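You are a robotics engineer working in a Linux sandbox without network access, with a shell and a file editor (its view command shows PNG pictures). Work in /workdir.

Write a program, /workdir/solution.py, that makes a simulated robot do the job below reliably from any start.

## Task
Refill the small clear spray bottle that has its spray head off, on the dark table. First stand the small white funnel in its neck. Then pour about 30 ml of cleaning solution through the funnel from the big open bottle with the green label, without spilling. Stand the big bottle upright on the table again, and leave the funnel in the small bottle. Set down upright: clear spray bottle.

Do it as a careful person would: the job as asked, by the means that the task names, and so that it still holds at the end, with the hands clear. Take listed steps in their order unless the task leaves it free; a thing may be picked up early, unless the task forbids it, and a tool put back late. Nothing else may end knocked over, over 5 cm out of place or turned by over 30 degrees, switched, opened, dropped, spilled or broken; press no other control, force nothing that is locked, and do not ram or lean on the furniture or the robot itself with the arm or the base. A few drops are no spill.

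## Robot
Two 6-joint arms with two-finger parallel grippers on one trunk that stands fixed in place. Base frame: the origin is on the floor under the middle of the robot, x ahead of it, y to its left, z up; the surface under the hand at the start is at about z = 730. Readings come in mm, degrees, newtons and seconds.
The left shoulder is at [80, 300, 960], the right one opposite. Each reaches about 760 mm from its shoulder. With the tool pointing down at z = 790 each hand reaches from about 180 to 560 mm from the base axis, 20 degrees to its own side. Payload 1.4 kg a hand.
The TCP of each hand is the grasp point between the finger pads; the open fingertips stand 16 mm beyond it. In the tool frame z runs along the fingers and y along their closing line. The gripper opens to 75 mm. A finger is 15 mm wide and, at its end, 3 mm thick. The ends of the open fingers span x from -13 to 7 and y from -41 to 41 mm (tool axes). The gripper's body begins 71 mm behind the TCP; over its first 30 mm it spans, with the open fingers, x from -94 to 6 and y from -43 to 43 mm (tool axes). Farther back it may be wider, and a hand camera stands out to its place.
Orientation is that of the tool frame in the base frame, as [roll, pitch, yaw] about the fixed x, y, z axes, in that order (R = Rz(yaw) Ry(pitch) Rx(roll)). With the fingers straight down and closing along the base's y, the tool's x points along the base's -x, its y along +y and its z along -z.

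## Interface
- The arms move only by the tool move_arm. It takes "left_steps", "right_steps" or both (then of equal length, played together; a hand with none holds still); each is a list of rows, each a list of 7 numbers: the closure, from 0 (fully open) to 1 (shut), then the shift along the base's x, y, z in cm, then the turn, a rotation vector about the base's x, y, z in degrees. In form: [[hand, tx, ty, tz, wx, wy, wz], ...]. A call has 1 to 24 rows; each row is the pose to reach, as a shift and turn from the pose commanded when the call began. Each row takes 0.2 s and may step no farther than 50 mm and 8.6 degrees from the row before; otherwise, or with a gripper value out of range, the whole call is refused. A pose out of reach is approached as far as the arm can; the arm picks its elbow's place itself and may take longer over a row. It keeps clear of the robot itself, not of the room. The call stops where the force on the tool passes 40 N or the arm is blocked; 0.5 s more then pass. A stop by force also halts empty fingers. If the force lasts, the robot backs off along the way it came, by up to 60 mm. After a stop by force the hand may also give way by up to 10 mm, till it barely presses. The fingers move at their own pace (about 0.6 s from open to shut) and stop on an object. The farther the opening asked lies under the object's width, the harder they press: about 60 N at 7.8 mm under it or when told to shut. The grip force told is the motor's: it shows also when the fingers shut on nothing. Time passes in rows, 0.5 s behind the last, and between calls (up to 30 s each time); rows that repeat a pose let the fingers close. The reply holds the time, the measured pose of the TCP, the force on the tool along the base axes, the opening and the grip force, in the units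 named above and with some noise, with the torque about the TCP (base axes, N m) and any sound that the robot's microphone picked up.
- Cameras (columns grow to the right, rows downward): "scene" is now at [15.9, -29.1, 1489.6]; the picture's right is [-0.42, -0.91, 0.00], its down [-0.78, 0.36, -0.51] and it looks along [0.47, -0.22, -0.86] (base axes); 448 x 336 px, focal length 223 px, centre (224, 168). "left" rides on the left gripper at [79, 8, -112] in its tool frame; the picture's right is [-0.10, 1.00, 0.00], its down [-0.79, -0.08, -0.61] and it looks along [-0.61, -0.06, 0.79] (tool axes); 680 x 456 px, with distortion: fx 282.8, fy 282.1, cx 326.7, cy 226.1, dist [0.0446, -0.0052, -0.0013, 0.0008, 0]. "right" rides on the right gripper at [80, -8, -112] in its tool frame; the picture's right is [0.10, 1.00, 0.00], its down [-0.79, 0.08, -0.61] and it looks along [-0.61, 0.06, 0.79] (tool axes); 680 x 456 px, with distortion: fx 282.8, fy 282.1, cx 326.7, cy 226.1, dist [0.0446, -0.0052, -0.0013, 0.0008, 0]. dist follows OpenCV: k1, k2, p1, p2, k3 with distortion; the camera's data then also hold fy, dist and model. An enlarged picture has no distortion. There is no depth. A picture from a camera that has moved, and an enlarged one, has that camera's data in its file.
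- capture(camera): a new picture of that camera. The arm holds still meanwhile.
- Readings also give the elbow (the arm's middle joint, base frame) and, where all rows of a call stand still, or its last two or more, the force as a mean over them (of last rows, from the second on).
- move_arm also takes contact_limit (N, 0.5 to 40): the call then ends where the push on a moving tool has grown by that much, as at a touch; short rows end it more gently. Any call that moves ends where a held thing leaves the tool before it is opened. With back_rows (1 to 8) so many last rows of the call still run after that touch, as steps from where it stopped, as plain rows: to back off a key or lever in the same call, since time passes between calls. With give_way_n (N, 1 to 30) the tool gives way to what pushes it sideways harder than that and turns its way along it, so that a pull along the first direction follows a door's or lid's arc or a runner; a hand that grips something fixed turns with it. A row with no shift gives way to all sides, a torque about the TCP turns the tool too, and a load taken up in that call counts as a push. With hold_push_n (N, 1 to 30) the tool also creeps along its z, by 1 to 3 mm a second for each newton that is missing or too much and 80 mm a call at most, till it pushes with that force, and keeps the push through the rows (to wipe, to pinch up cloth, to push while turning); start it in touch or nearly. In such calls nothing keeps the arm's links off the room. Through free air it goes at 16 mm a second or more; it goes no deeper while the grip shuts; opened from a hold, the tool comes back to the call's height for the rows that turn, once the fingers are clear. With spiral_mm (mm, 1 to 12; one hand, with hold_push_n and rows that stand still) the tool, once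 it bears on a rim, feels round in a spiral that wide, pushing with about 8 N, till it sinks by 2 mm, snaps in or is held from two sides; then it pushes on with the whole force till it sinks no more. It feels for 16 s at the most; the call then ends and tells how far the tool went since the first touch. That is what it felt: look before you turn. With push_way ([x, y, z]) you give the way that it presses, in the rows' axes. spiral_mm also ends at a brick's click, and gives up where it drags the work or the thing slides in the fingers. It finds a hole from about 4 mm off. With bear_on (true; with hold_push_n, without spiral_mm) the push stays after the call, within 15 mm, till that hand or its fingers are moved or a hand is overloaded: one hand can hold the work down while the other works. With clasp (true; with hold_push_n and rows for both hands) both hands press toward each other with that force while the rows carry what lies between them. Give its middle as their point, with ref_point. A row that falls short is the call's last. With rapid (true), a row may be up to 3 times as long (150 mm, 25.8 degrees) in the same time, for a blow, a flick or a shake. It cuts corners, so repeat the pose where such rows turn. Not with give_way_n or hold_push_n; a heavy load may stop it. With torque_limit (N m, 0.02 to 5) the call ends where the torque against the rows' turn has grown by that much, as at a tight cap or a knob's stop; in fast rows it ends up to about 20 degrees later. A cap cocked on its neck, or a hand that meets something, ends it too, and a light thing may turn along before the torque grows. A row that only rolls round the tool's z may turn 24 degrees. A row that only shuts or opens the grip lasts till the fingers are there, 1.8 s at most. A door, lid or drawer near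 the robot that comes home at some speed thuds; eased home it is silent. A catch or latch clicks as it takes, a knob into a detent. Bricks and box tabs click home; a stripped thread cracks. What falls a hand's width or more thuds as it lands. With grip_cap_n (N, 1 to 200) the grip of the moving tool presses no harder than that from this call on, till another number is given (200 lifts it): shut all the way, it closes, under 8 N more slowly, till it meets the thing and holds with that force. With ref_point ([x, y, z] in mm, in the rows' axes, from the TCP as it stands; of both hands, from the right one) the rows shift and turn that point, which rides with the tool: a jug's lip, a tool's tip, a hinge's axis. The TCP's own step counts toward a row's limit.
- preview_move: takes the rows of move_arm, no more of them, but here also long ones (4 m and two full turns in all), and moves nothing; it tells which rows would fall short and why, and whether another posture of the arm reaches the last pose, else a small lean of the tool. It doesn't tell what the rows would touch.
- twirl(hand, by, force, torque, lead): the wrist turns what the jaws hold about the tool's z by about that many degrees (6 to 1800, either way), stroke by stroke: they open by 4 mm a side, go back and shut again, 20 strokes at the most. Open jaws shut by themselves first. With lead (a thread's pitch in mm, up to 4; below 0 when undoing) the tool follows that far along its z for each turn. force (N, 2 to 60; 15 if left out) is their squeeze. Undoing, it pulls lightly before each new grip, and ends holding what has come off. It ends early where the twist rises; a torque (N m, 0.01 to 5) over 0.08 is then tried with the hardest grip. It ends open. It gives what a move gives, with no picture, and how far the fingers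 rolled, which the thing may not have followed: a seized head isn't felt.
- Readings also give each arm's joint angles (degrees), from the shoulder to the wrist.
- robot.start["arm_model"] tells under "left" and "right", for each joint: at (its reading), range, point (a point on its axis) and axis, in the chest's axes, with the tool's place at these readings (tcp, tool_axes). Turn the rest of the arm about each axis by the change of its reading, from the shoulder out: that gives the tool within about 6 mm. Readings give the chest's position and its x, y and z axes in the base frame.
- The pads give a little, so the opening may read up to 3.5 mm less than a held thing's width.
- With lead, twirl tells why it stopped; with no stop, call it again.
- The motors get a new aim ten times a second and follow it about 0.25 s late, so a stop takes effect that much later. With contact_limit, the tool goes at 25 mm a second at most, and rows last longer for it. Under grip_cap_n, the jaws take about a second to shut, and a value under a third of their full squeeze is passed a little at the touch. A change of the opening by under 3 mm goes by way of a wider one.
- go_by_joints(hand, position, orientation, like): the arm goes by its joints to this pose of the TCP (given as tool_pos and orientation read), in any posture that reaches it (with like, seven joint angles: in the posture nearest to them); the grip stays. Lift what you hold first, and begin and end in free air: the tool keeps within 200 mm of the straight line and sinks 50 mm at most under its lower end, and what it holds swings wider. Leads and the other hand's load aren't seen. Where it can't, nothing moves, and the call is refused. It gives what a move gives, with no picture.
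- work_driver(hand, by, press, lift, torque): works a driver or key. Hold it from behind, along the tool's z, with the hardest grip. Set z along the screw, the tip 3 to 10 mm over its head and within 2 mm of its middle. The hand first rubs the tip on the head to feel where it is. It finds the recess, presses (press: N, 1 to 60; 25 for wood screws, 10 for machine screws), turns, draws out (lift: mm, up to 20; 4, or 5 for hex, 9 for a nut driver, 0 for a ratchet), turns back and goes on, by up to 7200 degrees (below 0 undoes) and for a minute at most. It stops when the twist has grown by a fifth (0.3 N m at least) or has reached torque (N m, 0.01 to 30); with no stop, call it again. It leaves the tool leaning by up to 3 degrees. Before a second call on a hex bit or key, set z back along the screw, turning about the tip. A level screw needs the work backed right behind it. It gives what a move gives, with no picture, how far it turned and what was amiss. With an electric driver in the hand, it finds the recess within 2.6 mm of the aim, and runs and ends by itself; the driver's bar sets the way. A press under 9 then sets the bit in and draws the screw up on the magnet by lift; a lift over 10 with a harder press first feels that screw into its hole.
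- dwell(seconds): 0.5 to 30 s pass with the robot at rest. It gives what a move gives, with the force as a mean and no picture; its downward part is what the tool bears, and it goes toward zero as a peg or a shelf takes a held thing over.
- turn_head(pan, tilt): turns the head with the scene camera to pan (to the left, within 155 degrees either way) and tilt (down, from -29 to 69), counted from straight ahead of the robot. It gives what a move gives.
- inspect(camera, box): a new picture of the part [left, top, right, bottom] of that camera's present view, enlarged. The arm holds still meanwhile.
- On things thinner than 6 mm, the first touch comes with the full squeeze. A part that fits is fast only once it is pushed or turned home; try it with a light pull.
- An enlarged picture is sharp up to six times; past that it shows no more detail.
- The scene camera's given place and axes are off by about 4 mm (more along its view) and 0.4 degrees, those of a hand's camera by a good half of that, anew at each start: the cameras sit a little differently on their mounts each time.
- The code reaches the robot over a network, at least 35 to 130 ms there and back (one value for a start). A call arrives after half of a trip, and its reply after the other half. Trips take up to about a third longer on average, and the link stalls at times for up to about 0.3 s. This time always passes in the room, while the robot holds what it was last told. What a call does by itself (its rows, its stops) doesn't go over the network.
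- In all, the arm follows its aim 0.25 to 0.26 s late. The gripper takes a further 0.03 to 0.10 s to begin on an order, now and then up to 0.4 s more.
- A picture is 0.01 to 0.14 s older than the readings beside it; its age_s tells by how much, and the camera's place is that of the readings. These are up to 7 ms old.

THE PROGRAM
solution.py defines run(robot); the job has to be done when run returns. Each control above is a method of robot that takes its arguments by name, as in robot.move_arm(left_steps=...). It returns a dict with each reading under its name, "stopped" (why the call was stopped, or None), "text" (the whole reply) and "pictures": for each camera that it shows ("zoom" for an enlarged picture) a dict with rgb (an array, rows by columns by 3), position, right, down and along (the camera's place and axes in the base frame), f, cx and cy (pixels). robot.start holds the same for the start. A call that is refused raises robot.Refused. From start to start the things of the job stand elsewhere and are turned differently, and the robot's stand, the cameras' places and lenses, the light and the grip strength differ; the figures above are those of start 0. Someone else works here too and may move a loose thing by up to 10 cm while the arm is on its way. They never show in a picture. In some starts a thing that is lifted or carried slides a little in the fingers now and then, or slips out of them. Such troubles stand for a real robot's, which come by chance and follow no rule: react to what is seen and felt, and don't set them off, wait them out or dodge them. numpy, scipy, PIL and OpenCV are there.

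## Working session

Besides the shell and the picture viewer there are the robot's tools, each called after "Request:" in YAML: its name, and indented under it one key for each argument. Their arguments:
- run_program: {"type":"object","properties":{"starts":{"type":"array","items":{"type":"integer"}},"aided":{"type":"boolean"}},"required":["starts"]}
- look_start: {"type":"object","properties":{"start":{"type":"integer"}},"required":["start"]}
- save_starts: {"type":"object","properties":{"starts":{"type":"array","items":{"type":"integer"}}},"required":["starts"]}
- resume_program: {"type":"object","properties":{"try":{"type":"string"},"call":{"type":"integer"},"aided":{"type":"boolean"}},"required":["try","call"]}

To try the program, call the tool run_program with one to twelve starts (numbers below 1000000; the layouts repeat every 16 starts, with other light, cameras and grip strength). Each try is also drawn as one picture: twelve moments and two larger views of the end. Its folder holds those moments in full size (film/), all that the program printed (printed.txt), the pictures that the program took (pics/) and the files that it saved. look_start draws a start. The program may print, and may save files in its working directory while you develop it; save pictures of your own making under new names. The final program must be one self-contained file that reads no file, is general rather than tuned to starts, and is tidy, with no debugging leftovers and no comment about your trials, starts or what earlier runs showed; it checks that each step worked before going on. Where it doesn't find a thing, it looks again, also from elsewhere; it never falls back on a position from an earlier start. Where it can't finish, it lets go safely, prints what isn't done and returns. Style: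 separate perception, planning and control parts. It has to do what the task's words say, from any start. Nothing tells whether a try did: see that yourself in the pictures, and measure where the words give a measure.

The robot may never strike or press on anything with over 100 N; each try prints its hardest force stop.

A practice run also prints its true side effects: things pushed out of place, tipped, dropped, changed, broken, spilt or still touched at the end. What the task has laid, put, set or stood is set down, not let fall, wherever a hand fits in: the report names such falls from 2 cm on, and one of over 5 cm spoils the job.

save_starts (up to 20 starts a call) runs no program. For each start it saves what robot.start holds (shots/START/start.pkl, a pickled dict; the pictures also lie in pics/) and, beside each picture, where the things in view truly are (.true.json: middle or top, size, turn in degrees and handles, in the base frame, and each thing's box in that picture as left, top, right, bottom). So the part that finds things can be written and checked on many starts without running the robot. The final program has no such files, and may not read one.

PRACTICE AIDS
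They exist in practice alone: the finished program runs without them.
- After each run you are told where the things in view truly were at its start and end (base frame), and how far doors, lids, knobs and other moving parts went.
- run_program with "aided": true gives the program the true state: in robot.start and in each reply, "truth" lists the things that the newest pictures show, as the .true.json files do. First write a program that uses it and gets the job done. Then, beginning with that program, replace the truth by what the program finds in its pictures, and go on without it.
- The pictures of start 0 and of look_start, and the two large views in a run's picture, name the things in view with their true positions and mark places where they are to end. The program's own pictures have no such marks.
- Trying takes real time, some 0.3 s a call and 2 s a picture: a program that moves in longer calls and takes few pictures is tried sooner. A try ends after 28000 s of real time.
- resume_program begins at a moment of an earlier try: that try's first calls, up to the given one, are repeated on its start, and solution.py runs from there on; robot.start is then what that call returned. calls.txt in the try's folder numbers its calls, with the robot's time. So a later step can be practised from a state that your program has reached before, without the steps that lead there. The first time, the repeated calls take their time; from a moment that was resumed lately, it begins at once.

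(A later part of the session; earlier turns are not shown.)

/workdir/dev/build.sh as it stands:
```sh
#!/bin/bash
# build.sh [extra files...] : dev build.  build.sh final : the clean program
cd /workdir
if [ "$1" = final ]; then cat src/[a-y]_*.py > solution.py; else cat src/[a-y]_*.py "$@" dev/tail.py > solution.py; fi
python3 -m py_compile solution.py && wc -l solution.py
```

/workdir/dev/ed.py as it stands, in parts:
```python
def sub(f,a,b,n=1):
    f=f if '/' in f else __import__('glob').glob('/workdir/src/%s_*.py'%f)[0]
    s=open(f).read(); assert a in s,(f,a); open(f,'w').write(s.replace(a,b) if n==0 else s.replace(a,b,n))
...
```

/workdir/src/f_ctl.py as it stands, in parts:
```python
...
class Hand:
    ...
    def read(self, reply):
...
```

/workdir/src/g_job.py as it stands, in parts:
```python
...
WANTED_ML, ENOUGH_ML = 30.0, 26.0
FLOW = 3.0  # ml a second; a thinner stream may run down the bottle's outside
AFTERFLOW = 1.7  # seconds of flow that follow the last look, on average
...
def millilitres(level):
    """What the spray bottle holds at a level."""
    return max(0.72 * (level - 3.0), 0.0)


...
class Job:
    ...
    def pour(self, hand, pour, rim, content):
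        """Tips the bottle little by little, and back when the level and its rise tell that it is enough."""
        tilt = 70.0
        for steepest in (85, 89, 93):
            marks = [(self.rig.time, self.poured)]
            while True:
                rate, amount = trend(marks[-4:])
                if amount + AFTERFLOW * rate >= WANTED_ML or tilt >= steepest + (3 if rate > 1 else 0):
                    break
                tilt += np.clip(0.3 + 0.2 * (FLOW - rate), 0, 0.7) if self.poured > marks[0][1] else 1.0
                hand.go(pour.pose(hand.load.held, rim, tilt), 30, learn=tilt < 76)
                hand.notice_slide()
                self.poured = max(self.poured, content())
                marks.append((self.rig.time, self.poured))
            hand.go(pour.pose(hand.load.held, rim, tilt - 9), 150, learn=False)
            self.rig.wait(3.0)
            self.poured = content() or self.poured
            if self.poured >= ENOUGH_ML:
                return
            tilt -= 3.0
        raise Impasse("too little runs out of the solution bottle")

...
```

```bash
cd /workdir; cat src/d_kin.py src/e_plan.py
```

```text
# ======================================================================================
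# Planning
# ======================================================================================

JOINTS = [0, 1, 3, 4, 5, 6]
FULL_OPENING = 75.0
LITTER_HEIGHT = 28.0
ROOMY = 28.0  # clearance beyond which more is no better
LEAST_SLACK = 7.0  # an arm that is stretched farther swings and overshoots
BEAM = (np.array([-75.0, -415.0, 820.0]), np.array([157.0, 415.0, 892.0]))
MAST = np.array([[-35.0, 0.0, z, 45.0] for z in range(900, 1500, 60)])

# A finger from its tip to its root: z, lowest x and thickness in the tool frame.
FINGER = np.array([[16, -7, 3], [4, -14, 5], [-10, -28, 8], [-24, -44, 13], [-40, -66, 19], [-54, -97, 24], [-70, -97, 24]], float)
FINGER_EDGE = 6.0


def hand_balls(opening):
    """Balls (x, y, z, radius) that cover the hand in the tool frame, the fingers first."""
    balls = []
    for z, low, thickness in (FINGER[1:] + FINGER[:-1]) / 2:
        radius = max(thickness / 2, 4) + 1.5
        for x in np.linspace(low + radius, FINGER_EDGE - radius, int((FINGER_EDGE - low) / radius / 1.8) + 1):
            balls += [(x, side * (opening + thickness) / 2, z, radius) for side in (-1, 1)]
    balls += [(x, y, -82, 16) for x in (-83, -58, -33, -8) for y in (-30, 0, 30)]
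    balls += [(-44, 0, -112, 31), (-44, 0, -140, 31), (-44, 0, -165, 36), (86, 0, -120, 26)]
    balls += [(x, 0, -120, 12) for x in (0, 20, 40, 60)]
    return np.array(balls, float)


def finger_hulls(opening):
    """Convex pieces of the fingers and of the gripper's front, in the tool frame."""
    hulls = [np.array([[x, y, z] for x in (-97, 6) for y in (-62, 62) for z in (-66, -92)], float)]
    for side in (-1, 1):
        for pair in zip(FINGER, FINGER[1:]):
            hulls.append(np.array([[x, side * (opening / 2 + y), z]
                                   for z, low, thickness in pair for x in (low, FINGER_EDGE) for y in (0, thickness)]))
    return hulls


def thing_balls(shape, place):
    """Balls that cover a round thing."""
    balls = []
    for part, _ in shape.parts:
        low, high = part[0, 1], part[-1, 1]
        for height in np.linspace(low + 4, high - 4, int((high - low) / 18) + 2):
            radius = np.interp(height, part[:, 1], part[:, 0])
            ring = shape.surface(place, [(radius - 5, height)], 8) if radius > 11 else [place.at(height)]
            balls += [(*point, 6 if radius > 11 else radius) for point in ring]
    return np.array(balls)


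class Arm:
    """Kinematics of one arm; every method takes many postures at once."""

    def __init__(self, start, side):
        self.side, model = side, start["arm_model"][side]
        chest = Pose(np.array(start["chest position"], float), np.array(start["chest axes"], float).T)
        self.zero = np.array(model["at"], float)[JOINTS]
        self.limits = np.array(model["range"], float)[JOINTS]
        self.pivots = chest.out(model["point"])[JOINTS]
        self.axes = unit(np.array(model["axis"], float)[JOINTS] @ chest.R.T)
        self.tool = Pose(chest.out(model["tcp"]), Rotation.from_matrix(chest.R @ np.array(model["tool_axes"]).T).as_matrix())
        self.base = self.pivots[0]

    def chain(self, joints):
        """The tool's origins and axes, and each joint's pivot and axis."""
        joints = np.atleast_2d(joints)
        R, shift = np.tile(np.eye(3), (len(joints), 1, 1)), np.zeros((len(joints), 3))
        pivots, axes = [], []
        for pivot, axis, angle in zip(self.pivots, self.axes, (joints - self.zero).T):
            pivots.append(R @ pivot + shift)
            axes.append(R @ axis)
            R = R @ turn(angle[:, None] * axis)
            shift = pivots[-1] - R @ pivot
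        return R @ self.tool.p + shift, R @ self.tool.R, np.stack(pivots, 1), np.stack(axes, 1)

    def poses(self, joints):
        return [Pose(p, R) for p, R in zip(*self.chain(joints)[:2])]

    def solve(self, poses, seed=None):
        """Joint angles for poses, and whether each pose is reached."""
        want_p, want_R = np.array([pose.p for pose in poses]), np.array([pose.R for pose in poses])
        joints = np.tile([0.0, 20.0, 100.0, 20.0, 90.0, 0.0] if seed is None else seed, (len(poses), 1))
        if seed is None:
            way = want_p + want_R @ [-44, 0, -165] - self.base
            joints[:, 0] = np.degrees(np.arctan2(way[:, 1], way[:, 0])) * self.axes[0, 2]
        miss = np.full(len(poses), np.inf)
        for _ in range(30):
            busy = miss > 0.01
            if not busy.any():
                break
            p, R, pivots, axes = self.chain(joints[busy])
            error = np.c_[want_p[busy] - p, 200 * np.radians(turn_vector(want_R[busy] @ R.transpose(0, 2, 1)))]
            miss[busy] = np.linalg.norm(error, axis=1)
            slopes = np.concatenate([np.cross(axes, p[:, None] - pivots), 200 * axes], 2)
            step = np.degrees(np.linalg.solve(slopes @ slopes.transpose(0, 2, 1) + 25 * np.eye(6), slopes @ error[..., None])[..., 0])
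            step /= np.maximum(np.abs(step).max(1, keepdims=True) / 25, 1)
            joints[busy] = np.clip(joints[busy] + step, *self.limits.T)
        return joints, miss < 0.5

    def slack(self, joints):
        """How much farther the wrist could go before the elbow is straight."""
        shoulder, elbow, wrist = self.chain(joints)[2][:, 1:4].transpose(1, 0, 2)
        return np.linalg.norm([elbow - shoulder, wrist - elbow], axis=-1).sum(0) - np.linalg.norm(wrist - shoulder, axis=-1)

    def leeway(self, joints):
        """The room, in mm of the hand's way, before a joint's limit, a straight wrist or a straight elbow."""
        limits = self.limits + [[0, 0], [0, 0], [22, 0], [0, 0], [15, -15], [0, 0]]
        return np.minimum(2.5 * np.minimum(joints - limits[:, 0], limits[:, 1] - joints).min(-1), self.slack(joints) - LEAST_SLACK)

    def within_reach(self, pose, seed):
        """A pose, drawn a little toward the shoulder if it would stretch the arm too far."""
        poses = [pose.shifted(distance * unit(self.pivots[1] - pose.p)) for distance in range(30)]
        joints, reached = self.solve(poses, seed)
        return poses[np.argmax(reached & (self.slack(joints) > LEAST_SLACK))]

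    def balls(self, joints, tool_balls):
        """Centres and radii of balls that cover the hand, what it holds and the arm's links."""
        p, R, pivots, axes = self.chain(joints)
        wrist = p + R @ [-44, 0, -165]
        outward = unit(np.cross(axes[:, 3], pivots[:, 3] - wrist))
        outward *= np.sign(np.sum(outward * (pivots[:, 4] - wrist), 1))[:, None]
        links = [wrist + 35 * outward, wrist + 65 * outward]
        links += [pivots[:, 3] + part * (pivots[:, 2] - pivots[:, 3]) for part in np.linspace(0, 1, 6)]
        links += [pivots[:, 2] + part * (pivots[:, 1] - pivots[:, 2]) for part in (0.2, 0.4, 0.6)]
        centres = np.concatenate([p[:, None] + tool_balls[:, :3] @ R.transpose(0, 2, 1), np.stack(links, 1)], 1)
        return centres, np.r_[tool_balls[:, 3], 38, 38, 40, 38, 38, 38, 42, 48, 42, 36, 36]

    def body(self, joints, tool_balls):
        """The balls (x, y, z, radius) of all the postures together, without the small ones."""
        centres, radii = self.balls(joints, tool_balls[(tool_balls[:, 3] > 10) | (tool_balls[:, 2] > 0)])
        return np.c_[centres.reshape(-1, 3), np.tile(radii, len(centres))]

    def gap_to_upper_arm(self, joints, points):
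        pivots = self.chain(joints)[2]
        shoulder, bone = pivots[:, None, 1], pivots[:, None, 2] - pivots[:, None, 1]
        part = np.clip(np.sum((points - shoulder) * bone, -1) / np.sum(bone ** 2, -1), 0, 1)
        return np.minimum(np.linalg.norm(points - shoulder - part[..., None] * bone, axis=-1) - 40,
                          np.linalg.norm(points - self.base, axis=-1) - 65)


def room_border(table, robot_balls):
    """Where walls can't be: over the table, a little round it, and where the robot already is."""
    ring = circle(0, UP, 1, 12)[:, :2]
    beam = [(x, y) for x in (BEAM[0][0], BEAM[1][0]) for y in (BEAM[0][1], BEAM[1][1])]
    robot = robot_balls[:, None, :2] + (robot_balls[:, None, 3:] + 40) * ring
    return closed_hull(np.vstack([(table[:, None] + 70 * ring).reshape(-1, 2), beam, robot.reshape(-1, 2)]))


def gap_to_cylinder(side, over):
    return np.hypot(np.maximum(side, 0), np.maximum(over, 0)) + np.minimum(np.maximum(side, over), 0)


def gap_to_things(things, points):
    gap = np.full(points.shape[:-1], 999.0)
    for shape, place in things:
        side = np.linalg.norm(points[..., :2] - place.at(shape.height / 2)[:2], axis=-1) - (0 if place.upright else 13)
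        for radius, height in (profile.max(0) for profile, _ in shape.parts):
            gap = np.minimum(gap, gap_to_cylinder(side - radius, points[..., 2] - place.foot[2] - height))
    return gap


def gap_to_balls(balls, points):
    squares = np.sum(points ** 2, -1)[..., None] - 2 * points @ balls[:, :3].T + np.sum(balls[:, :3] ** 2, 1)
    return (np.sqrt(np.maximum(squares, 0)) - balls[:, 3]).min(-1)


@dataclass
class Space:
    """One arm, the balls that ride on its tool, and all that it has to keep clear of.

    The held thing may meet the table and the thing named as target.
    Shunned poses are those in which something has gone wrong; courses with less than the least gap don't count.
    """
    arm: Arm
    scene: Scene
    room: np.ndarray
    other_arm: np.ndarray
    hand: np.ndarray
    held: np.ndarray = None
    target: Shape = None
    shunned: tuple = ()
    least_gap: float = 6.0

    def gap_to_surroundings(self, scene, points):
        gap = np.linalg.norm(np.maximum(np.maximum(BEAM[0] - points, points - BEAM[1]), 0), axis=-1)
        gap = np.minimum(gap, np.minimum(depth_inside(self.room, points[..., :2]), gap_to_things(scene.things, points)))
        gap = np.minimum(gap, gap_to_balls(np.vstack([MAST, self.other_arm + [0, 0, 0, 10]]), points))
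        low = points[..., 2] < TABLE_Z + 110
        if low.any() and len(scene.litter):
            side = cKDTree(scene.litter).query(points[low][:, :2])[0] - 8
            gap[low] = np.minimum(gap[low], gap_to_cylinder(side, points[low][:, 2] - TABLE_Z - LITTER_HEIGHT))
        return gap

    def gap(self, joints):
        """The least clearance in each posture."""
        held = np.zeros((0, 4)) if self.held is None else self.held
        centres, radii = self.arm.balls(joints, np.vstack([held, self.hand]))
        load, links = centres[:, :len(held)], centres[:, len(held):]
        gaps = np.c_[self.gap_to_surroundings(self.scene.without(self.target), load),
                     np.minimum(self.gap_to_surroundings(self.scene, links), links[..., 2] - TABLE_Z)]
        riders = len(held) + len(self.hand)
        gaps[:, :riders] = np.minimum(gaps[:, :riders], self.arm.gap_to_upper_arm(joints, centres[:, :riders]))
        return (gaps - radii).min(1)

    def rate(self, courses):
        """For each course of poses its least clearance, or less where a joint is near its end; and the postures."""
        if not courses:
            return [], []
        joints, reached = self.arm.solve([pose for course in courses for pose in course])
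        room = np.where(reached, self.arm.leeway(joints), 0).reshape(len(courses), -1).min(1)
        room, joints = np.where(room > 0, room, -np.inf), joints.reshape(len(courses), -1, 6)
        for index in np.flatnonzero(room > 0):
            room[index] = min(room[index], self.gap(joints[index]).min())
            if any(pose.near(other, 60, 20) for other in self.shunned for pose in courses[index]):
                room[index] = min(room[index], np.clip(room[index], 15, ROOMY) - 8)
        return room, joints


def straight(arm, poses, seed=None, step=15.0):
    """Joint angles along straight lines through poses, or None where the arm can't follow them."""
    dense = [poses[0]]
    for first, second in zip(poses, poses[1:]):
        length = max(np.linalg.norm(second.p - first.p), 3 * np.linalg.norm(turn_vector(second.R @ first.R.T)))
        dense += [first.toward(second, part) for part in np.linspace(0, 1, int(length / step) + 2)[1:]]
    joints, reached = arm.solve(dense, seed)
    return joints if reached.all() and np.abs(np.diff(joints, axis=0)).max() < 25 else None


def joint_line(first, second):
    return np.linspace(first, second, int(np.abs(second - first).max() / 2.5) + 2)


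YAWS = np.arange(-180, 180, 15)
OTHER = {"left": "right", "right": "left"}


def park_posture(arm, pitch=60):
    """The hand high and drawn back, out of the head's view of the table."""
    pose = Pose(np.array([225.0, 295.0 if arm.side == "left" else -295.0, 1090.0]), tool_axes(0, 60))
    return arm.solve([pose.turned([0, pitch - 60, 0], pose.out([-44, 0, -165]))])[0][0]


def upright_frame(place, height=0.0):
    return Pose(place.at(height), turn(turn_between(UP, place.axis)))


def path_score(space, path, level_axis):
    """How good a path of joint angles is: roomy, short, and with a tool's level_axis well above level."""
    p, R = space.arm.chain(path)[:2]
    leeways = space.arm.leeway(path)
    if leeways.min() < min(*leeways[[0, -1]], 12) - 2 or (level_axis is not None and (R @ level_axis)[:, 2].min() < np.cos(np.radians(68))):
        return -np.inf
    gaps, run = space.gap(path), np.r_[0, np.cumsum(np.linalg.norm(np.diff(p, axis=0), axis=1))]
    wanted = np.minimum(np.minimum(gaps[0] + 0.15 * run, gaps[-1] + 0.15 * (run[-1] - run)), ROOMY + 10)
    return np.min(gaps - wanted) - 0.01 * run[-1] if gaps.min() > min(*gaps[[0, -1]] - 3, 10) else -np.inf


def route(space, start, goal, level_axis=None):
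    """A clear path of joint angles to a goal posture, or None. Detours are tried only where the plain ways fail."""
    def by_way_of(postures, up, down):
        stations = [up[-1], *postures, down[-1]]
        return np.vstack([up, *map(joint_line, stations, stations[1:]), down[::-1]])

    arm = space.arm
    first, last = arm.poses([start, goal])
    lifts = [(straight(arm, [first, first.shifted(early * UP)], start), straight(arm, [last, last.shifted(late * UP)], goal))
             for early, late in ((0, 0), (60, 60), (0, 70), (70, 0), (130, 130))]
    lifts = [(up, down) for up, down in lifts if up is not None and down is not None]
    plain = [straight(arm, [first, last], start)] + [by_way_of(hub, *lift) for lift in lifts for hub in ([], [park_posture(arm)])]
    asides = (start + goal) / 2 + np.random.default_rng(0).uniform(-1, 1, (40, 6)) * (25, 30, 30, 35, 25, 30)
    for paths in (plain, (by_way_of([aside], *lift) for aside in asides for lift in lifts[:2])):
        scored = [(path_score(space, path, level_axis), path) for path in paths if path is not None and np.abs(path[-1] - goal).max() < 1]
        score, path = max(scored, key=lambda pair: pair[0], default=(-np.inf, None))
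        if score > -np.inf:
            return path
    return None


def way_out(space, pose):
    """A pose a little back or up from one among the things, where the hand has most room; or None."""
    ways = [UP] if space.held is not None else [-pose.R[:, 2], unit(UP - pose.R[:, 2]), UP]
    for distances in ((45, 65), (25, 35)):
        courses = [[pose.shifted(distance * way) for distance in distances] for way in ways]
        room = space.rate(courses)[0]
        if room.max() > -50:
            return courses[np.argmax(room)][-1]
    return None


def sight_gap(scene, eye, place, heights):
    """How clear the view of a thing is, in front of it and behind it, where the dark table should be."""
    targets = np.array([place.at(height) for height in heights])
    ends = eye + (targets - eye) * ((eye[2] - TABLE_Z) / np.maximum(eye[2] - targets[:, 2:], 10))
    front = gap_to_things(scene.things, np.linspace(eye, targets, 24)).min() - 20
    behind = min(gap_to_things(scene.things, np.linspace(targets, ends, 12)).min() - 20, depth_inside(scene.table, ends[:, :2]).min() - 20)
    if len(scene.litter):
        behind = min(behind, 0.5 * (cKDTree(scene.litter).query(np.linspace(targets, ends, 12)[6:, :, :2])[0].min() - 28))
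    return min(front, 0) + 0.25 * np.clip(behind, -30, 0)


@dataclass
class Grip:
    """How a hand takes a thing: its heading and pitch as if the thing stood, the height on the thing and the place on the pads."""
    yaw: float
    pitch: float
    height: float
    pad: tuple

    def pose(self, place, back=0.0, rise=0.0):
        """The tool's pose on the thing, or so far back along the fingers and above it."""
        frame = upright_frame(place, self.height)
        R = frame.R @ tool_axes(self.yaw, self.pitch)
        return Pose(frame.p - R @ self.pad - back * R[:, 2] + rise * UP, R)

    def held(self):
        return standing((0, 0)).into(self.pose(standing((0, 0))))


def held_axes(held):
    """The axes of a held thing in the tool's frame: ahead, along the fingers' closing line, and its own."""
    ahead = unit(np.cross([0, 1, 0], held.axis))
    return np.c_[ahead, np.cross(held.axis, ahead), held.axis]


def carrying_pose(held, place, yaw):
    """The pose of a tool that heads along yaw and has a held thing at a place."""
    R = upright_frame(place).R @ turn(yaw * UP) @ held_axes(held).T
    return Pose(place.foot - R @ held.foot, R)


@dataclass
class Choice:
    """A rated way to do a step, with the postures in which it begins and ends."""
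    score: float
    how: object
    posture: np.ndarray
    last_posture: np.ndarray


def ranked(space, options, courses, liking):
    """The options whose courses leave room enough, the best first."""
    choices = [Choice(min(gap, ROOMY) + liking(option), option, postures[0], postures[-1])
               for option, gap, postures in zip(options, *space.rate(courses)) if gap > space.least_gap]
    return sorted(choices, key=lambda choice: -choice.score)


def pair_score(first, second):
    return min(first.score, second.score) + 0.2 * (first.score + second.score)


def swing(arm, place, yaw):
    """By how much a heading differs from the way that the arm points to a place."""
    return abs((yaw - yaw_of(place.foot - arm.base) + 180) % 360 - 180)


# ---- The funnel ----

FUNNEL_APPROACH = ((80.0, 40.0), (30.0, 27.0), (10.0, 13.0), (0.0, 0.0))  # back along the fingers, and up
SEATING_PITCHES = (70, 62, 80, 55, 48, 40)  # with steeper ones the funnel would hide the neck from the hand's camera


def funnel_grips(funnel, pitches):
    """Grips on two opposite points of the rim."""
    if funnel.upright:
        return [Grip(yaw, pitch, 57.0 if pitch < 90 else 61.0, (-4, 0, 0)) for pitch in pitches for yaw in YAWS]
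    return [Grip(yaw_of(funnel.axis) + roll, pitch, 57.0, (-4, 0, 5))
            for pitch in pitches for roll in np.array([-20, -10, 0, 10, 20]) + (0 if pitch < 90 else 180)]


def plan_funnel_pick(space, eye, pitches):
    scene, funnel = space.scene.without(FUNNEL), space.scene.place_of(FUNNEL)
    grips = funnel_grips(funnel, pitches)
    courses = [[grip.pose(funnel, *step) for step in FUNNEL_APPROACH] for grip in grips]
    return ranked(replace(space, scene=scene), grips, courses, lambda grip: (
        sight_gap(scene, grip.pose(funnel).out(eye), funnel, (10, 57))
        - 0.25 * abs(grip.pitch - 68) - 0.04 * swing(space.arm, funnel, yaw_of(grip.pose(funnel).R[:, 1]) - 90)))


def plan_funnel_seating(space, eye, held):
    """Headings from which a held funnel goes into the neck while the hand's camera sees its spout."""
    if held_axes(held)[2, 0] < 0.05:
        return []
    scene, small = space.scene.without(FUNNEL, SMALL), space.scene.place_of(SMALL)
    tips = [Place(small.at(height), small.axis) for height in (SMALL.height + 33, SEAT)]
    courses = [[carrying_pose(held, tip, yaw) for tip in tips] for yaw in YAWS]
    return ranked(replace(space, scene=scene), YAWS, courses, lambda yaw: (
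        sight_gap(scene, carrying_pose(held, tips[0], yaw).out(eye), small, (10, 50, 94)) - 0.04 * swing(space.arm, small, yaw)))


def plan_seating(spaces, eyes):
    """(side, pick, seating) to bring the funnel straight to the spray bottle, or None."""
    plans = [(side, pick, seating) for side, space in spaces.items() for pitch in SEATING_PITCHES
             for pick in plan_funnel_pick(space, eyes[side], [pitch])[:1]
             for seating in plan_funnel_seating(space, eyes[side], pick.how.held())[:1]]
    return max(plans, key=lambda plan: pair_score(*plan[1:]), default=None)


def moved(place, shift, yaw):
    """A funnel's place after a turn about the upright line through its middle, and a shift."""
    axis = turn(yaw * UP) @ place.axis
    return Place(place.at(30) + shift - 30 * axis, axis)


def plan_funnel_shift(spaces, eyes):
    """(side, pick, move) to put a funnel that is hard to get at in a better place first, or None.

    A move's way is a shift and a turn; its posture is that above the new place.
    """
    picks = [(side, pick) for side, space in spaces.items()
             for pick in plan_funnel_pick(space, eyes[side], range(-30, 210, 10))[:2]]
    for side, pick in sorted(picks, key=lambda pair: -pair[1].score):
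        scene, funnel = spaces[side].scene.without(FUNNEL), spaces[side].scene.place_of(FUNNEL)
        held, middle = pick.how.held(), funnel.at(30) * [1, 1, 0]
        spots = [np.array([x, y, 0.0]) for x in range(270, 500, 55) for y in range(-275, 300, 55)]
        spots = [spot for spot in spots if depth_inside(scene.table, spot[:2]) > 90 and is_free(scene, spot, 75)]
        spots = sorted(spots, key=lambda spot: np.linalg.norm(spot - middle) + np.linalg.norm(spot[:2] - scene.place_of(SMALL).foot[:2]) / 3)
        moves = [(spot - middle, yaw) for spot in spots[:24] for yaw in ([0] if funnel.upright else YAWS[::2])]
        turned = {move[1]: pick.how.pose(funnel).turned(move[1] * UP, middle) for move in moves}
        courses = [[turned[yaw].shifted(shift + rise * UP) for rise in (60, 5)] for shift, yaw in moves]
        space = replace(spaces[side], scene=scene, held=thing_balls(FUNNEL, held))
        plans = []
        for move in ranked(space, moves, courses, lambda move: -0.03 * np.linalg.norm(move[0]) - 0.02 * abs(move[1]))[:60]:
            then = scene.including(FUNNEL, moved(funnel, *move.how))
            seating = plan_seating({name: replace(other, scene=then) for name, other in spaces.items()}, eyes)
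            plans += [(move.score + pair_score(*seating[1:]), move)] if seating else []
            if len(plans) > 3:
                break
        if plans:
            return side, pick, max(plans, key=lambda plan: plan[0])[1]
    return None


def is_free(scene, spot, radius):
    """Whether the table is bare within a radius of a spot."""
    point = np.array([[spot[0], spot[1], TABLE_Z]])
    return gap_to_things(scene.things, point)[0] > radius and np.all(np.linalg.norm(scene.litter - spot[:2], axis=1) > radius - 15)


# ---- The big bottle ----

BIG_HOLDS = ((25, 78), (33, 74), (18, 88), (25, 100), (33, 100), (25, 110), (17, 108), (10, 110))  # the hand's pitch, and its height
BIG_APPROACH = ((60.0, 55.0), (55.0, 20.0), (22.0, 8.0), (0.0, 0.0))
BIG_LIFT = ((0.0, 25.0), (15.0, 70.0), (55.0, 120.0))
LIP_RADIUS = 10.4


def big_scout(grip, place):
    """A pose above the bottle's height from which the hand's camera sees all of it."""
    return Pose(place.at(175) - 150 * heading(grip.yaw), tool_axes(grip.yaw, 46))


def plan_big_pick(space):
    scene, big = space.scene.without(BIG), space.scene.place_of(BIG)
    grips = [Grip(yaw, pitch, height, (-3, 0, 0)) for pitch, height in BIG_HOLDS for yaw in np.arange(-180, 180, 5)]
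    grips = [grip for grip in grips if swing(space.arm, big, grip.yaw) < 90]
    courses = [[big_scout(grip, big)] + [grip.pose(big, *step) for step in BIG_APPROACH + BIG_LIFT] for grip in grips]
    return ranked(replace(space, scene=scene), grips, courses, lambda grip: (
        -0.3 * abs(grip.pitch - 27) - 0.3 * max(grip.height - 80, 0) - 0.05 * swing(space.arm, big, grip.yaw)))


@dataclass
class Pour:
    """The way that the bottle tips, and by how much that differs from the heading of the hand on it."""
    yaw: float
    skew: float

    TILTS = (55, 65, 74, 80, 88)
    HEIGHTS = (80, 54, 38, 31, 26)  # of the lip over the funnel's rim
    SHORT = (20, 13, 9, 7, 6)  # of the lip before the funnel's middle

    def pose(self, held, rim, tilt, shift=(0, 0, 0)):
        """The tool's pose for a tilt; rim is the funnel's upright frame, shift is (onward, left, up)."""
        in_tool = held_axes(held) @ turn(self.skew * UP)
        way = rim.R @ turn(self.yaw * UP)
        R = way @ turn([0, tilt, 0]) @ in_tool.T
        lip = np.array([-np.interp(tilt, self.TILTS, self.SHORT), 0, np.interp(tilt, self.TILTS, self.HEIGHTS)])
        return Pose(rim.p + way @ (lip + shift) - R @ (held.at(BIG.height) + LIP_RADIUS * in_tool[:, 0]), R)

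    def peek(self, held, rim):
        """A pose near the pour from which the hand's camera sees past the bottle to the funnel."""
        return self.pose(held, rim, 60, (32, 1.3 * self.skew - 112 * np.sign(self.skew), 20))

    def entry(self, held, rim):
        """The poses from the peek on to a tilt at which nothing runs out yet."""
        return [self.pose(held, rim, 64, (0, 0, 25)), self.pose(held, rim, 70)]

    def course(self, held, rim):
        return [self.peek(held, rim)] + self.entry(held, rim) + [self.pose(held, rim, tilt) for tilt in (78, 87)]


def plan_pours(space, eye, held):
    ready = space.scene.place_of(READY)
    rim = upright_frame(ready, READY.height)
    pours = [Pour(yaw, skew) for skew in (-45, -37, -28, -15, 15, 28, 37, 45) for yaw in YAWS]
    return ranked(space, pours, [pour.course(held, rim) for pour in pours], lambda pour: (
        0.5 * sight_gap(space.scene.without(READY), pour.peek(held, rim).out(eye), ready, (10, 60)) - 0.1 * abs(abs(pour.skew) - 30)))


def plan_lookout(space, eye, load):
    """Poses from which the free hand's camera sees the liquid rise; load holds the big bottle's balls."""
    scene, ready = space.scene, space.scene.place_of(READY)
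    middle = ready.at(40)
    views = [(yaw, dip, distance, over) for yaw in YAWS for dip in (20, 28, 36) for distance in (270, 340, 420, 520) for over in (20, 32)]
    eyes = np.array([middle - distance * tool_axes(yaw, dip)[:, 2] for yaw, dip, distance, _ in views])
    lines = np.linspace(eyes[:, None], [ready.at(height) for height in (5, 40, 75)], 24)
    free = gap_to_balls(np.vstack([load, space.other_arm]), lines).min((0, 2)) - 22
    near = np.linalg.norm(eyes - space.arm.base, axis=1) < 720
    options = []
    for (yaw, dip, distance, over), point, gap in zip(*(np.array(column)[near & (free > 0)] for column in (views, eyes, free))):
        R = tool_axes(yaw, dip + over)
        liking = 0.5 * min(gap, 12) - 0.02 * distance - 0.4 * dip - 0.1 * over
        options.append((Pose(point - R @ eye, R), liking, point))
    space = replace(space, hand=space.hand + [0, 0, 0, 10])
    choices = ranked(space, options, [[option[0]] for option in options],
                     lambda option: option[1] + 15 + sight_gap(scene.without(READY), option[2], ready, (10, 50)))
    return [choice for choice in choices if space.gap(choice.posture[None])[0] > 18]


def carrying(space, held):
    return replace(space, scene=space.scene.without(BIG), hand=hand_balls(2 * BIG.radius), held=thing_balls(BIG, held), target=READY)


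def plan_filling(spaces, eyes):
    """(side, pick, pour, the other hand's lookout) with a clear way between them, or None."""
    plans = []
    for side, space in spaces.items():
        picks = {(pick.how.pitch, pick.how.height): pick for pick in plan_big_pick(space)[::-1]}
        for pick in picks.values():
            held = pick.how.held()
            plans += [(side, pick, pour) for pour in plan_pours(carrying(space, held), eyes[side], held)[:4]]
    for side, pick, pour in sorted(plans, key=lambda plan: -pair_score(*plan[1:]))[:10]:
        space, held, watcher = spaces[side], pick.how.held(), spaces[OTHER[side]]
        course = pour.how.course(held, upright_frame(space.scene.place_of(READY), READY.height))
        load = np.vstack([thing_balls(BIG, held.out_of(pose)) for pose in course[2:]])
        pouring = space.arm.body(space.arm.solve(course, pour.posture)[0], space.hand)
        for lookout in plan_lookout(replace(watcher, other_arm=np.vstack([pouring, load])), eyes[OTHER[side]], load)[:9:2]:
            watched = replace(space, other_arm=watcher.arm.body(lookout.posture, watcher.hand))
            if route(watched, park_posture(space.arm), pick.posture) is not None and route(
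                    replace(carrying(watched, held), target=None), pick.last_posture, pour.posture, held.axis) is not None:
                return side, pick, pour, lookout
    return None
```

```bash
cd /workdir; cat dev/tail.py dev/lg.sh dev/ed.py dev/e15.py; diff runs/032_start76/solution.py runs/028_start76/solution.py | head -80; nproc
```

```text
# ---- dev instrumentation ----
import pickle as _pk, time as _time, traceback as _tb, json as _json
np.set_printoptions(suppress=True,precision=1,linewidth=200)
_FITS=[]; _CALLS=[]; _TRUTH={}; _NOW=[0.0]; _VIEWS=[]
def _pack(view):
    if not hasattr(view,'_id'):
        view._id=len(_VIEWS)
        _VIEWS.append(dict(jpg=cv2.imencode('.jpg',view.rgb[:,:,::-1].astype('u1'),[cv2.IMWRITE_JPEG_QUALITY,96,cv2.IMWRITE_JPEG_SAMPLING_FACTOR,cv2.IMWRITE_JPEG_SAMPLING_FACTOR_444])[1],p=view.frame.p,R=view.frame.R,f=view.f,centre=view.centre,call=len(_CALLS),t=_NOW[0],cam=_CALLS[-1][1].get('camera') if _CALLS else None))
    _VIEWS[view._id]['hidden']=cv2.imencode('.png',view.hidden)[1]
    return view._id
_fit=fit
def fit(view,shape,start,prior,*a,**k):
    r=_fit(view,shape,start,prior,*a,**k)
    _FITS.append(dict(view=_pack(view),hidden=cv2.imencode('.png',view.hidden)[1],shape=shape.name,tips=getattr(shape,'points',None),start=(start.foot,start.axis),prior=(prior.foot,prior.axis),a=a,k=k,foot=r.place.foot,axis=r.place.axis,seen=r.seen,match=r.match,truth=dict(_TRUTH)))
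    return r
_masked=Rig.masked
def _z(self,*a,**k):
    v=_masked(self,*a,**k); _pack(v); return v
Rig.masked=_z
class _Proxy:
    def __init__(s,r): s._r=r; s.start=r.start; s.Refused=r.Refused; s._see(r.start)
    def _see(s,r):
        _NOW[0]=r.get('t',_NOW[0])
        for t in r.get('truth',[]): _TRUTH[t['name']]=t
    def __getattr__(s,n):
        def call(**k):
            r=getattr(s._r,n)(**k); s._see(r)
            _CALLS.append((n,k,{a:b for a,b in r.items() if a!='pictures'}))
            extra=[l for l in r['text'].split('\n') if not l.startswith(('left_','right_','chest','head','t:','taken')) and 'joints allow' not in l and 'times; it has' not in l]
            if extra or r['stopped']: print('   [%d %s]'%(len(_CALLS),n),r['stopped'],extra)
            return r
        return call
_LOG=[]; _print=print
def print(*a): _LOG.append(' '.join(map(str,a))); _print(*a)
def dbg(*a): _LOG.append(' '.join(map(str,['%5.1f #%d f%d v%d'%(_NOW[0],len(_CALLS),len(_FITS),len(_VIEWS))]+[round(float(x),2) if isinstance(x,(float,np.floating)) else x for x in a])))
def truth(n):
    t=_TRUTH.get({'F':'small white funnel','S':'white-topped spray bottle','B':'solution bottle'}[n]); return t and {k:v for k,v in t.items() if k not in('name','size')}
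def _tr(n):
    t=truth(n); return '' if not t else '%s%s t%d'%(n,[int(x) for x in t['centre']],t['tilt'])
def _wrap(cls,name,after):
    f=getattr(cls,name)
    def g(self,*a,**k):
        r=f(self,*a,**k); after(self,r,*a,**k); return r
    setattr(cls,name,g)
def _pl(p): return '%s %s'%(p.foot,np.degrees(p.axis[:2]))
def _sm(): return 's%.2f m%.2f'%(_FITS[-1]['seen'],max(f['match'] for f in _FITS[-3:]))+(' (rigid %.2f cone %.2f body %.2f)'%tuple(f['match'] for f in _FITS[-3:]) if "bottle's body" in _FITS[-1]['shape'] else '')
_K={'funnel':'F','solution bottle':'B'}
_wrap(Job,'survey',lambda s,r: dbg('survey',[(a.name,b.foot[:2].round().tolist()) for a,b in s.scene.things]))
_wrap(Camera,'sight',lambda s,r,shape,*a: dbg('sight',s.name,shape.name,_pl(r),_sm(),_tr(_K.get(shape.name,'S'))))
_wrap(Hand,"check_load",lambda s,r,*a,**k: dbg('held',s.load.held.at(57 if s.load.shape is FUNNEL else 78),np.degrees(s.load.held.axis),_sm(),'open',s.opening,s.grip_force,'| at',r.at(s.load.shape.height/2),'t%.1f'%angle_between(r.axis,UP),_tr(_K[s.load.shape.name])))
_wrap(Job,'funnel_and_bottle',lambda s,r,*a: dbg('tip',upright_frame(r[1].place,94).into(r[0].foot),'a%.1f'%(upright_frame(r[1].place,94).into(r[0].foot)@unit(np.cross(a[0].pose.R[:,1],UP))),'small',_pl(r[1].place),_sm(),_tr('S')))
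_wrap(Hand,'go',lambda s,r,pose,*a,**k: np.linalg.norm(s.pose.p-pose.p)>7 and dbg('   go err',s.pose.p-pose.p,turn_vector(s.pose.R@pose.R.T)))
_wrap(Gauge,'level',lambda s,r,v: dbg('level',r,_tr('B')))
_wrap(Job,'bring_to_funnel',lambda s,r,h,p: dbg('rim',r.p,np.degrees(r.R[:2,2]),_tr('F'),'centre-rim',h.load_place().at(78)-r.p))
_wrap(HandCamera,'calibrate',lambda s,r: dbg('calibrate',s.calibrated,s.mount.p,_sm()))
_wrap(Job,'travel',lambda s,r,h,q: dbg('travel',h.side,h.pose.p,'lag',h.joints-q))
def _how(c):
    if not isinstance(c,Choice): return c
    return '%.0f %s'%(c.score,str(c.how if not isinstance(c.how,tuple) else c.how[2:] or c.how).replace('np.int64',''))
_wrap(Job,'plan',lambda s,r,f: dbg('plan',r and [_how(c) for c in r]))
class _Replay:
    """Serves the first calls from an earlier try's log (for resume_program)."""
    def __init__(s,r,run,n):
        import glob
        d='/workdir/runs/'+run; L=_pk.load(open(d+'/log.pkl','rb'))
        def pic(f): p=_json.load(open(f[:-4]+'.json')); p['rgb']=cv2.imread(f)[:,:,::-1]; return p
        s._r=r; s.Refused=r.Refused; s.start=dict(L['start'],pictures={c:pic(d+'/pics/000_%s.png'%c) for c in('left','right','scene')})
        s._calls=L['calls'][:n]; s._pics=sorted(glob.glob(d+'/pics/*_zoom.png')); s._pic=pic; s._aims={}
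    def __getattr__(s,n):
        if not s._calls: return getattr(s._r,n)
        def call(**k):
            name,kk,r=s._calls.pop(0); assert name==n,(name,n,len(s._calls)); r=dict(r,pictures={})
            if n=='inspect': r['pictures']['zoom']=s._pic(s._pics.pop(0))
            for side,h in _RIG[0].hands.items():
                a=s._aims.setdefault(side,h.aim)
                if side+'_steps' in kk:
                    row=kk[side+'_steps'][-1]; s._aims[side]=Pose(a.p+10*np.array(row[1:4]),turn(row[4:])@a.R)
                if not s._calls:
                    assert n=='inspect'
                    print('replayed; aim off by',np.linalg.norm(h.aim.p-s._aims[side].p).round(2)); h.aim=s._aims[side]
            return r
        return call
_RIG=[]; _wrap(Rig,'__init__',lambda s,r,*a: _RIG.append(s))
_run=run
def run(robot):
    t0=_time.time()
    if 'REPLAY' in globals(): robot=_Replay(robot,*REPLAY)
    try: _run(_Proxy(robot))
    except SystemError: pass
    except Exception: print(_tb.format_exc())
    _pk.dump(dict(fits=_FITS,views=_VIEWS,calls=_CALLS,truth=_TRUTH,start={a:b for a,b in robot.start.items() if a!='pictures'}),open('log.pkl','wb'))
    open('log.txt','w').write('\n'.join(_LOG)+'\n')
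    print('real %.0f cpu %.0f'%(_time.time()-t0,_time.process_time()))
#!/bin/bash
# lg.sh folder : short log (no insertion/pour detail)
grep -v " held \| tip \| level \| travel \|calibrate" /workdir/runs/$1/log.txt | sed 's/np.float64//g; s/, pad=([^)]*)//g; s/ bottle//g; s/ f[0-9]* v/ v/' | cut -c1-${2:-170}
echo "tips: $(grep -c ' tip ' /workdir/runs/$1/log.txt) levels: $(grep ' level ' /workdir/runs/$1/log.txt | awk '{printf "%s/%s ",$6,$NF}')"
def sub(f,a,b,n=1):
    f=f if '/' in f else __import__('glob').glob('/workdir/src/%s_*.py'%f)[0]
    s=open(f).read(); assert a in s,(f,a); open(f,'w').write(s.replace(a,b) if n==0 else s.replace(a,b,n))
def cut(f,a,b,new):
    f=f if '/' in f else __import__('glob').glob('/workdir/src/%s_*.py'%f)[0]
    s=open(f).read(); i=s.index(a); j=s.index(b,i) if b else len(s); open(f,'w').write(s[:i]+new+s[j:])

REPLAY=('028_start76',179)
def run(robot):
    job=Job(robot); job.persist(job.next_step, ATTEMPTS); print('poured',job.poured)
    ready=job.scene.place_of(READY); best=[]
    for side,hand in job.hands.items():
        space=replace(job.space(hand),scene=job.scene.without(READY))
        grips=[Grip(y,p,50,(-3,0,0)) for p in (40,46) for y in YAWS]
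        best+=[(c,hand) for c in ranked(space,grips,[[g.pose(ready,*s) for s in ((70,40),(50,0),(0,0),(0,120))] for g in grips],lambda g:0)[:1]]
    pick,hand=max(best,key=lambda b:b[0].score); print(pick.how,pick.score,hand.side)
    place=job.approach(hand,READY,pick,((50,10),(22,0),(0,0)),(5,3,5))
    hand.set_opening(42,2,30); hand.set_opening(20,6); held=place.into(hand.pose)
    hand.go(hand.pose.shifted(150*UP),60)
    hand.follow(joint_line(hand.joints,hand.arm.solve([Pose(np.array([380,60.,960]),tool_axes(-30 if hand.side=='left' else 30,45))])[0][0])[1:],80)
    rng=np.random.default_rng(0); Q=hand.joints+rng.uniform(-1,1,(4000,6))*[10,25,30,90,40,90]
    Q=Q[(hand.arm.leeway(Q)>15)]; p,R=hand.arm.chain(Q)[:2]; ok=(p[:,2]>900)&(p[:,2]<1000)&(p[:,0]>260)
    Q=Q[ok]; z=(R[ok]@held.axis)[:,2]; q=Q[z.argmin()]; print('tilt',np.degrees(np.arccos(z.min())),q)
    hand.follow(joint_line(hand.joints,q)[1:],60,learn=False); job.rig.wait(10); print(hand.opening); hand.camera.zoom()
860,891d859
< def path_score(space, path, level_axis):
<     """How good a path of joint angles is: roomy, short, and with a tool's level_axis well above level."""
<     p, R = space.arm.chain(path)[:2]
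<     leeways = space.arm.leeway(path)
<     if leeways.min() < min(*leeways[[0, -1]], 12) - 2 or (level_axis is not None and (R @ level_axis)[:, 2].min() < np.cos(np.radians(68))):
<         return -np.inf
<     gaps, run = space.gap(path), np.r_[0, np.cumsum(np.linalg.norm(np.diff(p, axis=0), axis=1))]
<     wanted = np.minimum(np.minimum(gaps[0] + 0.15 * run, gaps[-1] + 0.15 * (run[-1] - run)), ROOMY + 10)
<     return np.min(gaps - wanted) - 0.01 * run[-1] if gaps.min() > min(*gaps[[0, -1]] - 3, 10) else -np.inf
< 
< 
< def route2(space, start, goal, level_axis=None):
<     """A clear path of joint angles to a goal posture, or None. Detours are tried only where the plain ways fail."""
<     def by_way_of(postures, up, down):
<         stations = [up[-1], *postures, down[-1]]
<         return np.vstack([up, *map(joint_line, stations, stations[1:]), down[::-1]])
< 
<     arm = space.arm
<     first, last = arm.poses([start, goal])
<     lifts = [(straight(arm, [first, first.shifted(early * UP)], start), straight(arm, [last, last.shifted(late * UP)], goal))
<              for early, late in ((0, 0), (60, 60), (0, 70), (70, 0), (130, 130))]
<     lifts = [(up, down) for up, down in lifts if up is not None and down is not None]
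<     plain = [straight(arm, [first, last], start)] + [by_way_of(hub, *lift) for lift in lifts for hub in ([], [park_posture(arm)])]
<     asides = (start + goal) / 2 + np.random.default_rng(0).uniform(-1, 1, (40, 6)) * (25, 30, 30, 35, 25, 30)
<     for paths in (plain, (by_way_of([aside], *lift) for aside in asides for lift in lifts[:2])):
<         scored = [(path_score(space, path, level_axis), path) for path in paths if path is not None and np.abs(path[-1] - goal).max() < 1]
<         score, path = max(scored, key=lambda pair: pair[0], default=(-np.inf, None))
<         if score > -np.inf:
<             return path
<     return None
< 
< 
1843,1865d1810
< 
< REPLAY=('028_start76',179)
< def run(robot):
<     job=Job(robot); job.persist(job.next_step, ATTEMPTS); print('poured',job.poured)
<     globals()['route']=route2
<     ready=job.scene.place_of(READY); best=[]
<     for side,hand in job.hands.items():
<         space=replace(job.space(hand),scene=job.scene.without(READY))
<         grips=[Grip(y,p,50,(-3,0,0)) for p in (40,46) for y in YAWS]
<         best+=[(c,hand) for c in ranked(space,grips,[[g.pose(ready,*s) for s in ((70,40),(50,0),(0,0),(0,120))] for g in grips],lambda g:0)[:1]]
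<     pick,hand=max(best,key=lambda b:b[0].score); print(pick.how,pick.score,hand.side)
<     place=job.approach(hand,READY,pick,((50,10),(22,0),(0,0)),(5,3,5))
<     hand.set_opening(42,2,30); hand.set_opening(20,6); held=place.into(hand.pose)
<     hand.go(hand.pose.shifted(70*UP),60); hand.go(hand.pose.shifted([-110,-20,0]),90); hand.set_opening(75,4)
<     job.scene=job.scene.without(READY).including(SMALL,ready)
<     place=job.approach(hand,SMALL,pick,((50,10),(22,0),(0,0)),(5,3,5))
<     hand.set_opening(42,2,30); hand.set_opening(20,6); held=place.into(hand.pose); print(hand.opening)
<     hand.go(hand.pose.shifted(150*UP),60)
<     hand.follow(joint_line(hand.joints,hand.arm.solve([Pose(np.array([380,60.,960]),tool_axes(-30 if hand.side=='left' else 30,45))])[0][0])[1:],80)
<     rng=np.random.default_rng(0); Q=hand.joints+rng.uniform(-1,1,(60000,6))*[20,40,50,110,60,130]
<     Q=Q[(hand.arm.leeway(Q)>15)]; p,R=hand.arm.chain(Q)[:2]; ok=(p[:,2]>900)&(p[:,2]<1020)&(p[:,0]>260)&(p[:,1]>-60)&(p[:,1]<120)&(R[:,2,2]<0)
<     Q=Q[ok]; z=(R[ok]@held.axis)[:,2]; q=Q[z.argmin()]; print('tilt',np.degrees(np.arccos(z.min())),q)
<     hand.follow(joint_line(hand.joints,q)[1:],60,learn=False); job.rig.wait(10); print(hand.opening); hand.camera.zoom()
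2
```

```bash
cd /workdir; ls runs | tail -30; for r in runs/028_*; do echo $r; grep ' level ' $r/log.txt | awk '{printf "%s:%s/%s ",$1,$6,$NF}'; echo; done; for r in runs/027_* runs/026_*; do echo $r; grep ' level ' $r/log.txt | awk '{printf "%s:%s/%s ",$1,$6,$NF}'; echo; done
```

```text
015_start27
015_start28
015_start30
015_start31
016_start8
017_start8
018_start8
019_start8
020_start41
020_start43
021_start41
021_start43
022_start45
022_start54
022_start57
024_start45
025_start45
026_start54
027_start50
027_start59
027_start70
027_start73
028_start66
028_start67
028_start75
028_start76
029_start76
030_start76
031_start76
032_start76
runs/028_start66
213.8:0.0/t69 215.2:0.0/t71 216.7:0.0/t71 218.1:0.0/t72 219.6:0.0/t73 221.0:0.0/t74 222.4:0.0/t75 223.8:0.0/t76 225.1:0.0/t77 226.5:0.0/t78 227.9:4.25/t79 229.1:4.75/t80 230.3:8.5/t81 231.5:13.0/t81 232.8:18.0/t82 234.0:22.25/t82 235.2:28.0/t83 236.4:30.75/t83 237.6:36.5/t83 242.8:39.0/t75 245.2:39.25/t81 246.4:39.5/t82 247.6:39.75/t83 248.8:41.5/t83 250.0:44.25/t84 255.1:47.0/t76 
runs/028_start67
149.2:0.0/t73 150.8:0.0/t74 152.4:0.0/t75 154.0:0.0/t76 155.6:0.0/t77 157.2:0.0/t78 159.0:0.0/t78 160.4:0.0/t78 162.2:0.0/t79 163.8:5.75/t80 165.3:9.0/t81 166.8:14.5/t82 168.2:19.5/t82 169.6:28.0/t83 171.1:32.0/t83 172.4:35.75/t83 173.8:40.5/t84 175.2:44.75/t84 180.7:49.25/t76 
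runs/028_start75
198.6:0.0/t71 200.1:0.0/t72 201.6:0.0/t73 203.1:0.0/t74 204.4:0.0/t75 205.9:0.0/t76 207.4:0.0/t77 208.8:0.0/t78 210.3:0.0/t79 211.8:5.25/t80 213.1:8.0/t81 214.3:12.0/t81 215.6:18.25/t82 217.0:23.75/t82 218.3:30.75/t83 219.6:33.5/t83 220.9:38.25/t83 222.2:41.25/t84 227.4:46.25/t75 
runs/028_start76
133.4:0.0/t71 134.9:0.0/t72 136.3:0.0/t73 137.7:0.0/t74 139.2:0.0/t75 140.7:0.0/t76 142.0:0.0/t77 143.4:0.0/t78 144.8:0.0/t79 146.3:0.0/t80 147.7:8.5/t81 149.2:12.5/t82 150.5:20.0/t82 151.7:26.25/t83 153.0:29.5/t83 154.2:34.0/t83 155.4:37.75/t83 156.6:42.75/t84 161.9:47.0/t76 
runs/027_start50

runs/027_start59

runs/027_start70
145.7:0.0/t73 146.8:0.0/t73 148.2:0.0/t74 149.5:0.0/t75 150.9:0.0/t76 152.2:0.0/t77 153.4:0.0/t78 154.5:0.0/t79 155.7:0.0/t80 157.0:8.0/t81 158.2:11.0/t81 159.4:17.5/t82 160.5:22.5/t82 161.7:26.75/t82 162.9:30.75/t83 164.1:39.5/t83 169.2:39.75/t74 
runs/027_start73
271.4:0.0/t69 272.7:0.0/t70 273.9:0.0/t71 275.2:0.0/t72 276.4:0.0/t73 277.6:0.0/t74 278.9:0.0/t75 280.1:0.0/t76 281.3:0.0/t77 282.6:0.0/t79 283.8:0.0/t79 285.1:5.0/t81 286.1:12.75/t81 287.2:13.5/t82 288.4:21.75/t82 289.5:26.5/t82 290.7:29.25/t82 291.7:32.0/t83 292.7:36.75/t83 293.8:39.75/t84 298.8:44.75/t75 
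runs/026_start54
```

```bash
cd /workdir; python3 - <<'E'
exec(open('dev/ed.py').read())
sub('g',"return max(0.72 * (level - 3.0), 0.0)","return max(1.02 * (level - 3.5), 0.0)")
sub('g',"FLOW = 3.0  #","FLOW = 3.6  #")
sub('g',"np.clip(0.3 + 0.2 * (FLOW - rate), 0, 0.7)","np.clip(0.38 + 0.14 * (FLOW - rate), 0, 0.7)")
E
dev/build.sh
```

```text
1917 solution.py
```

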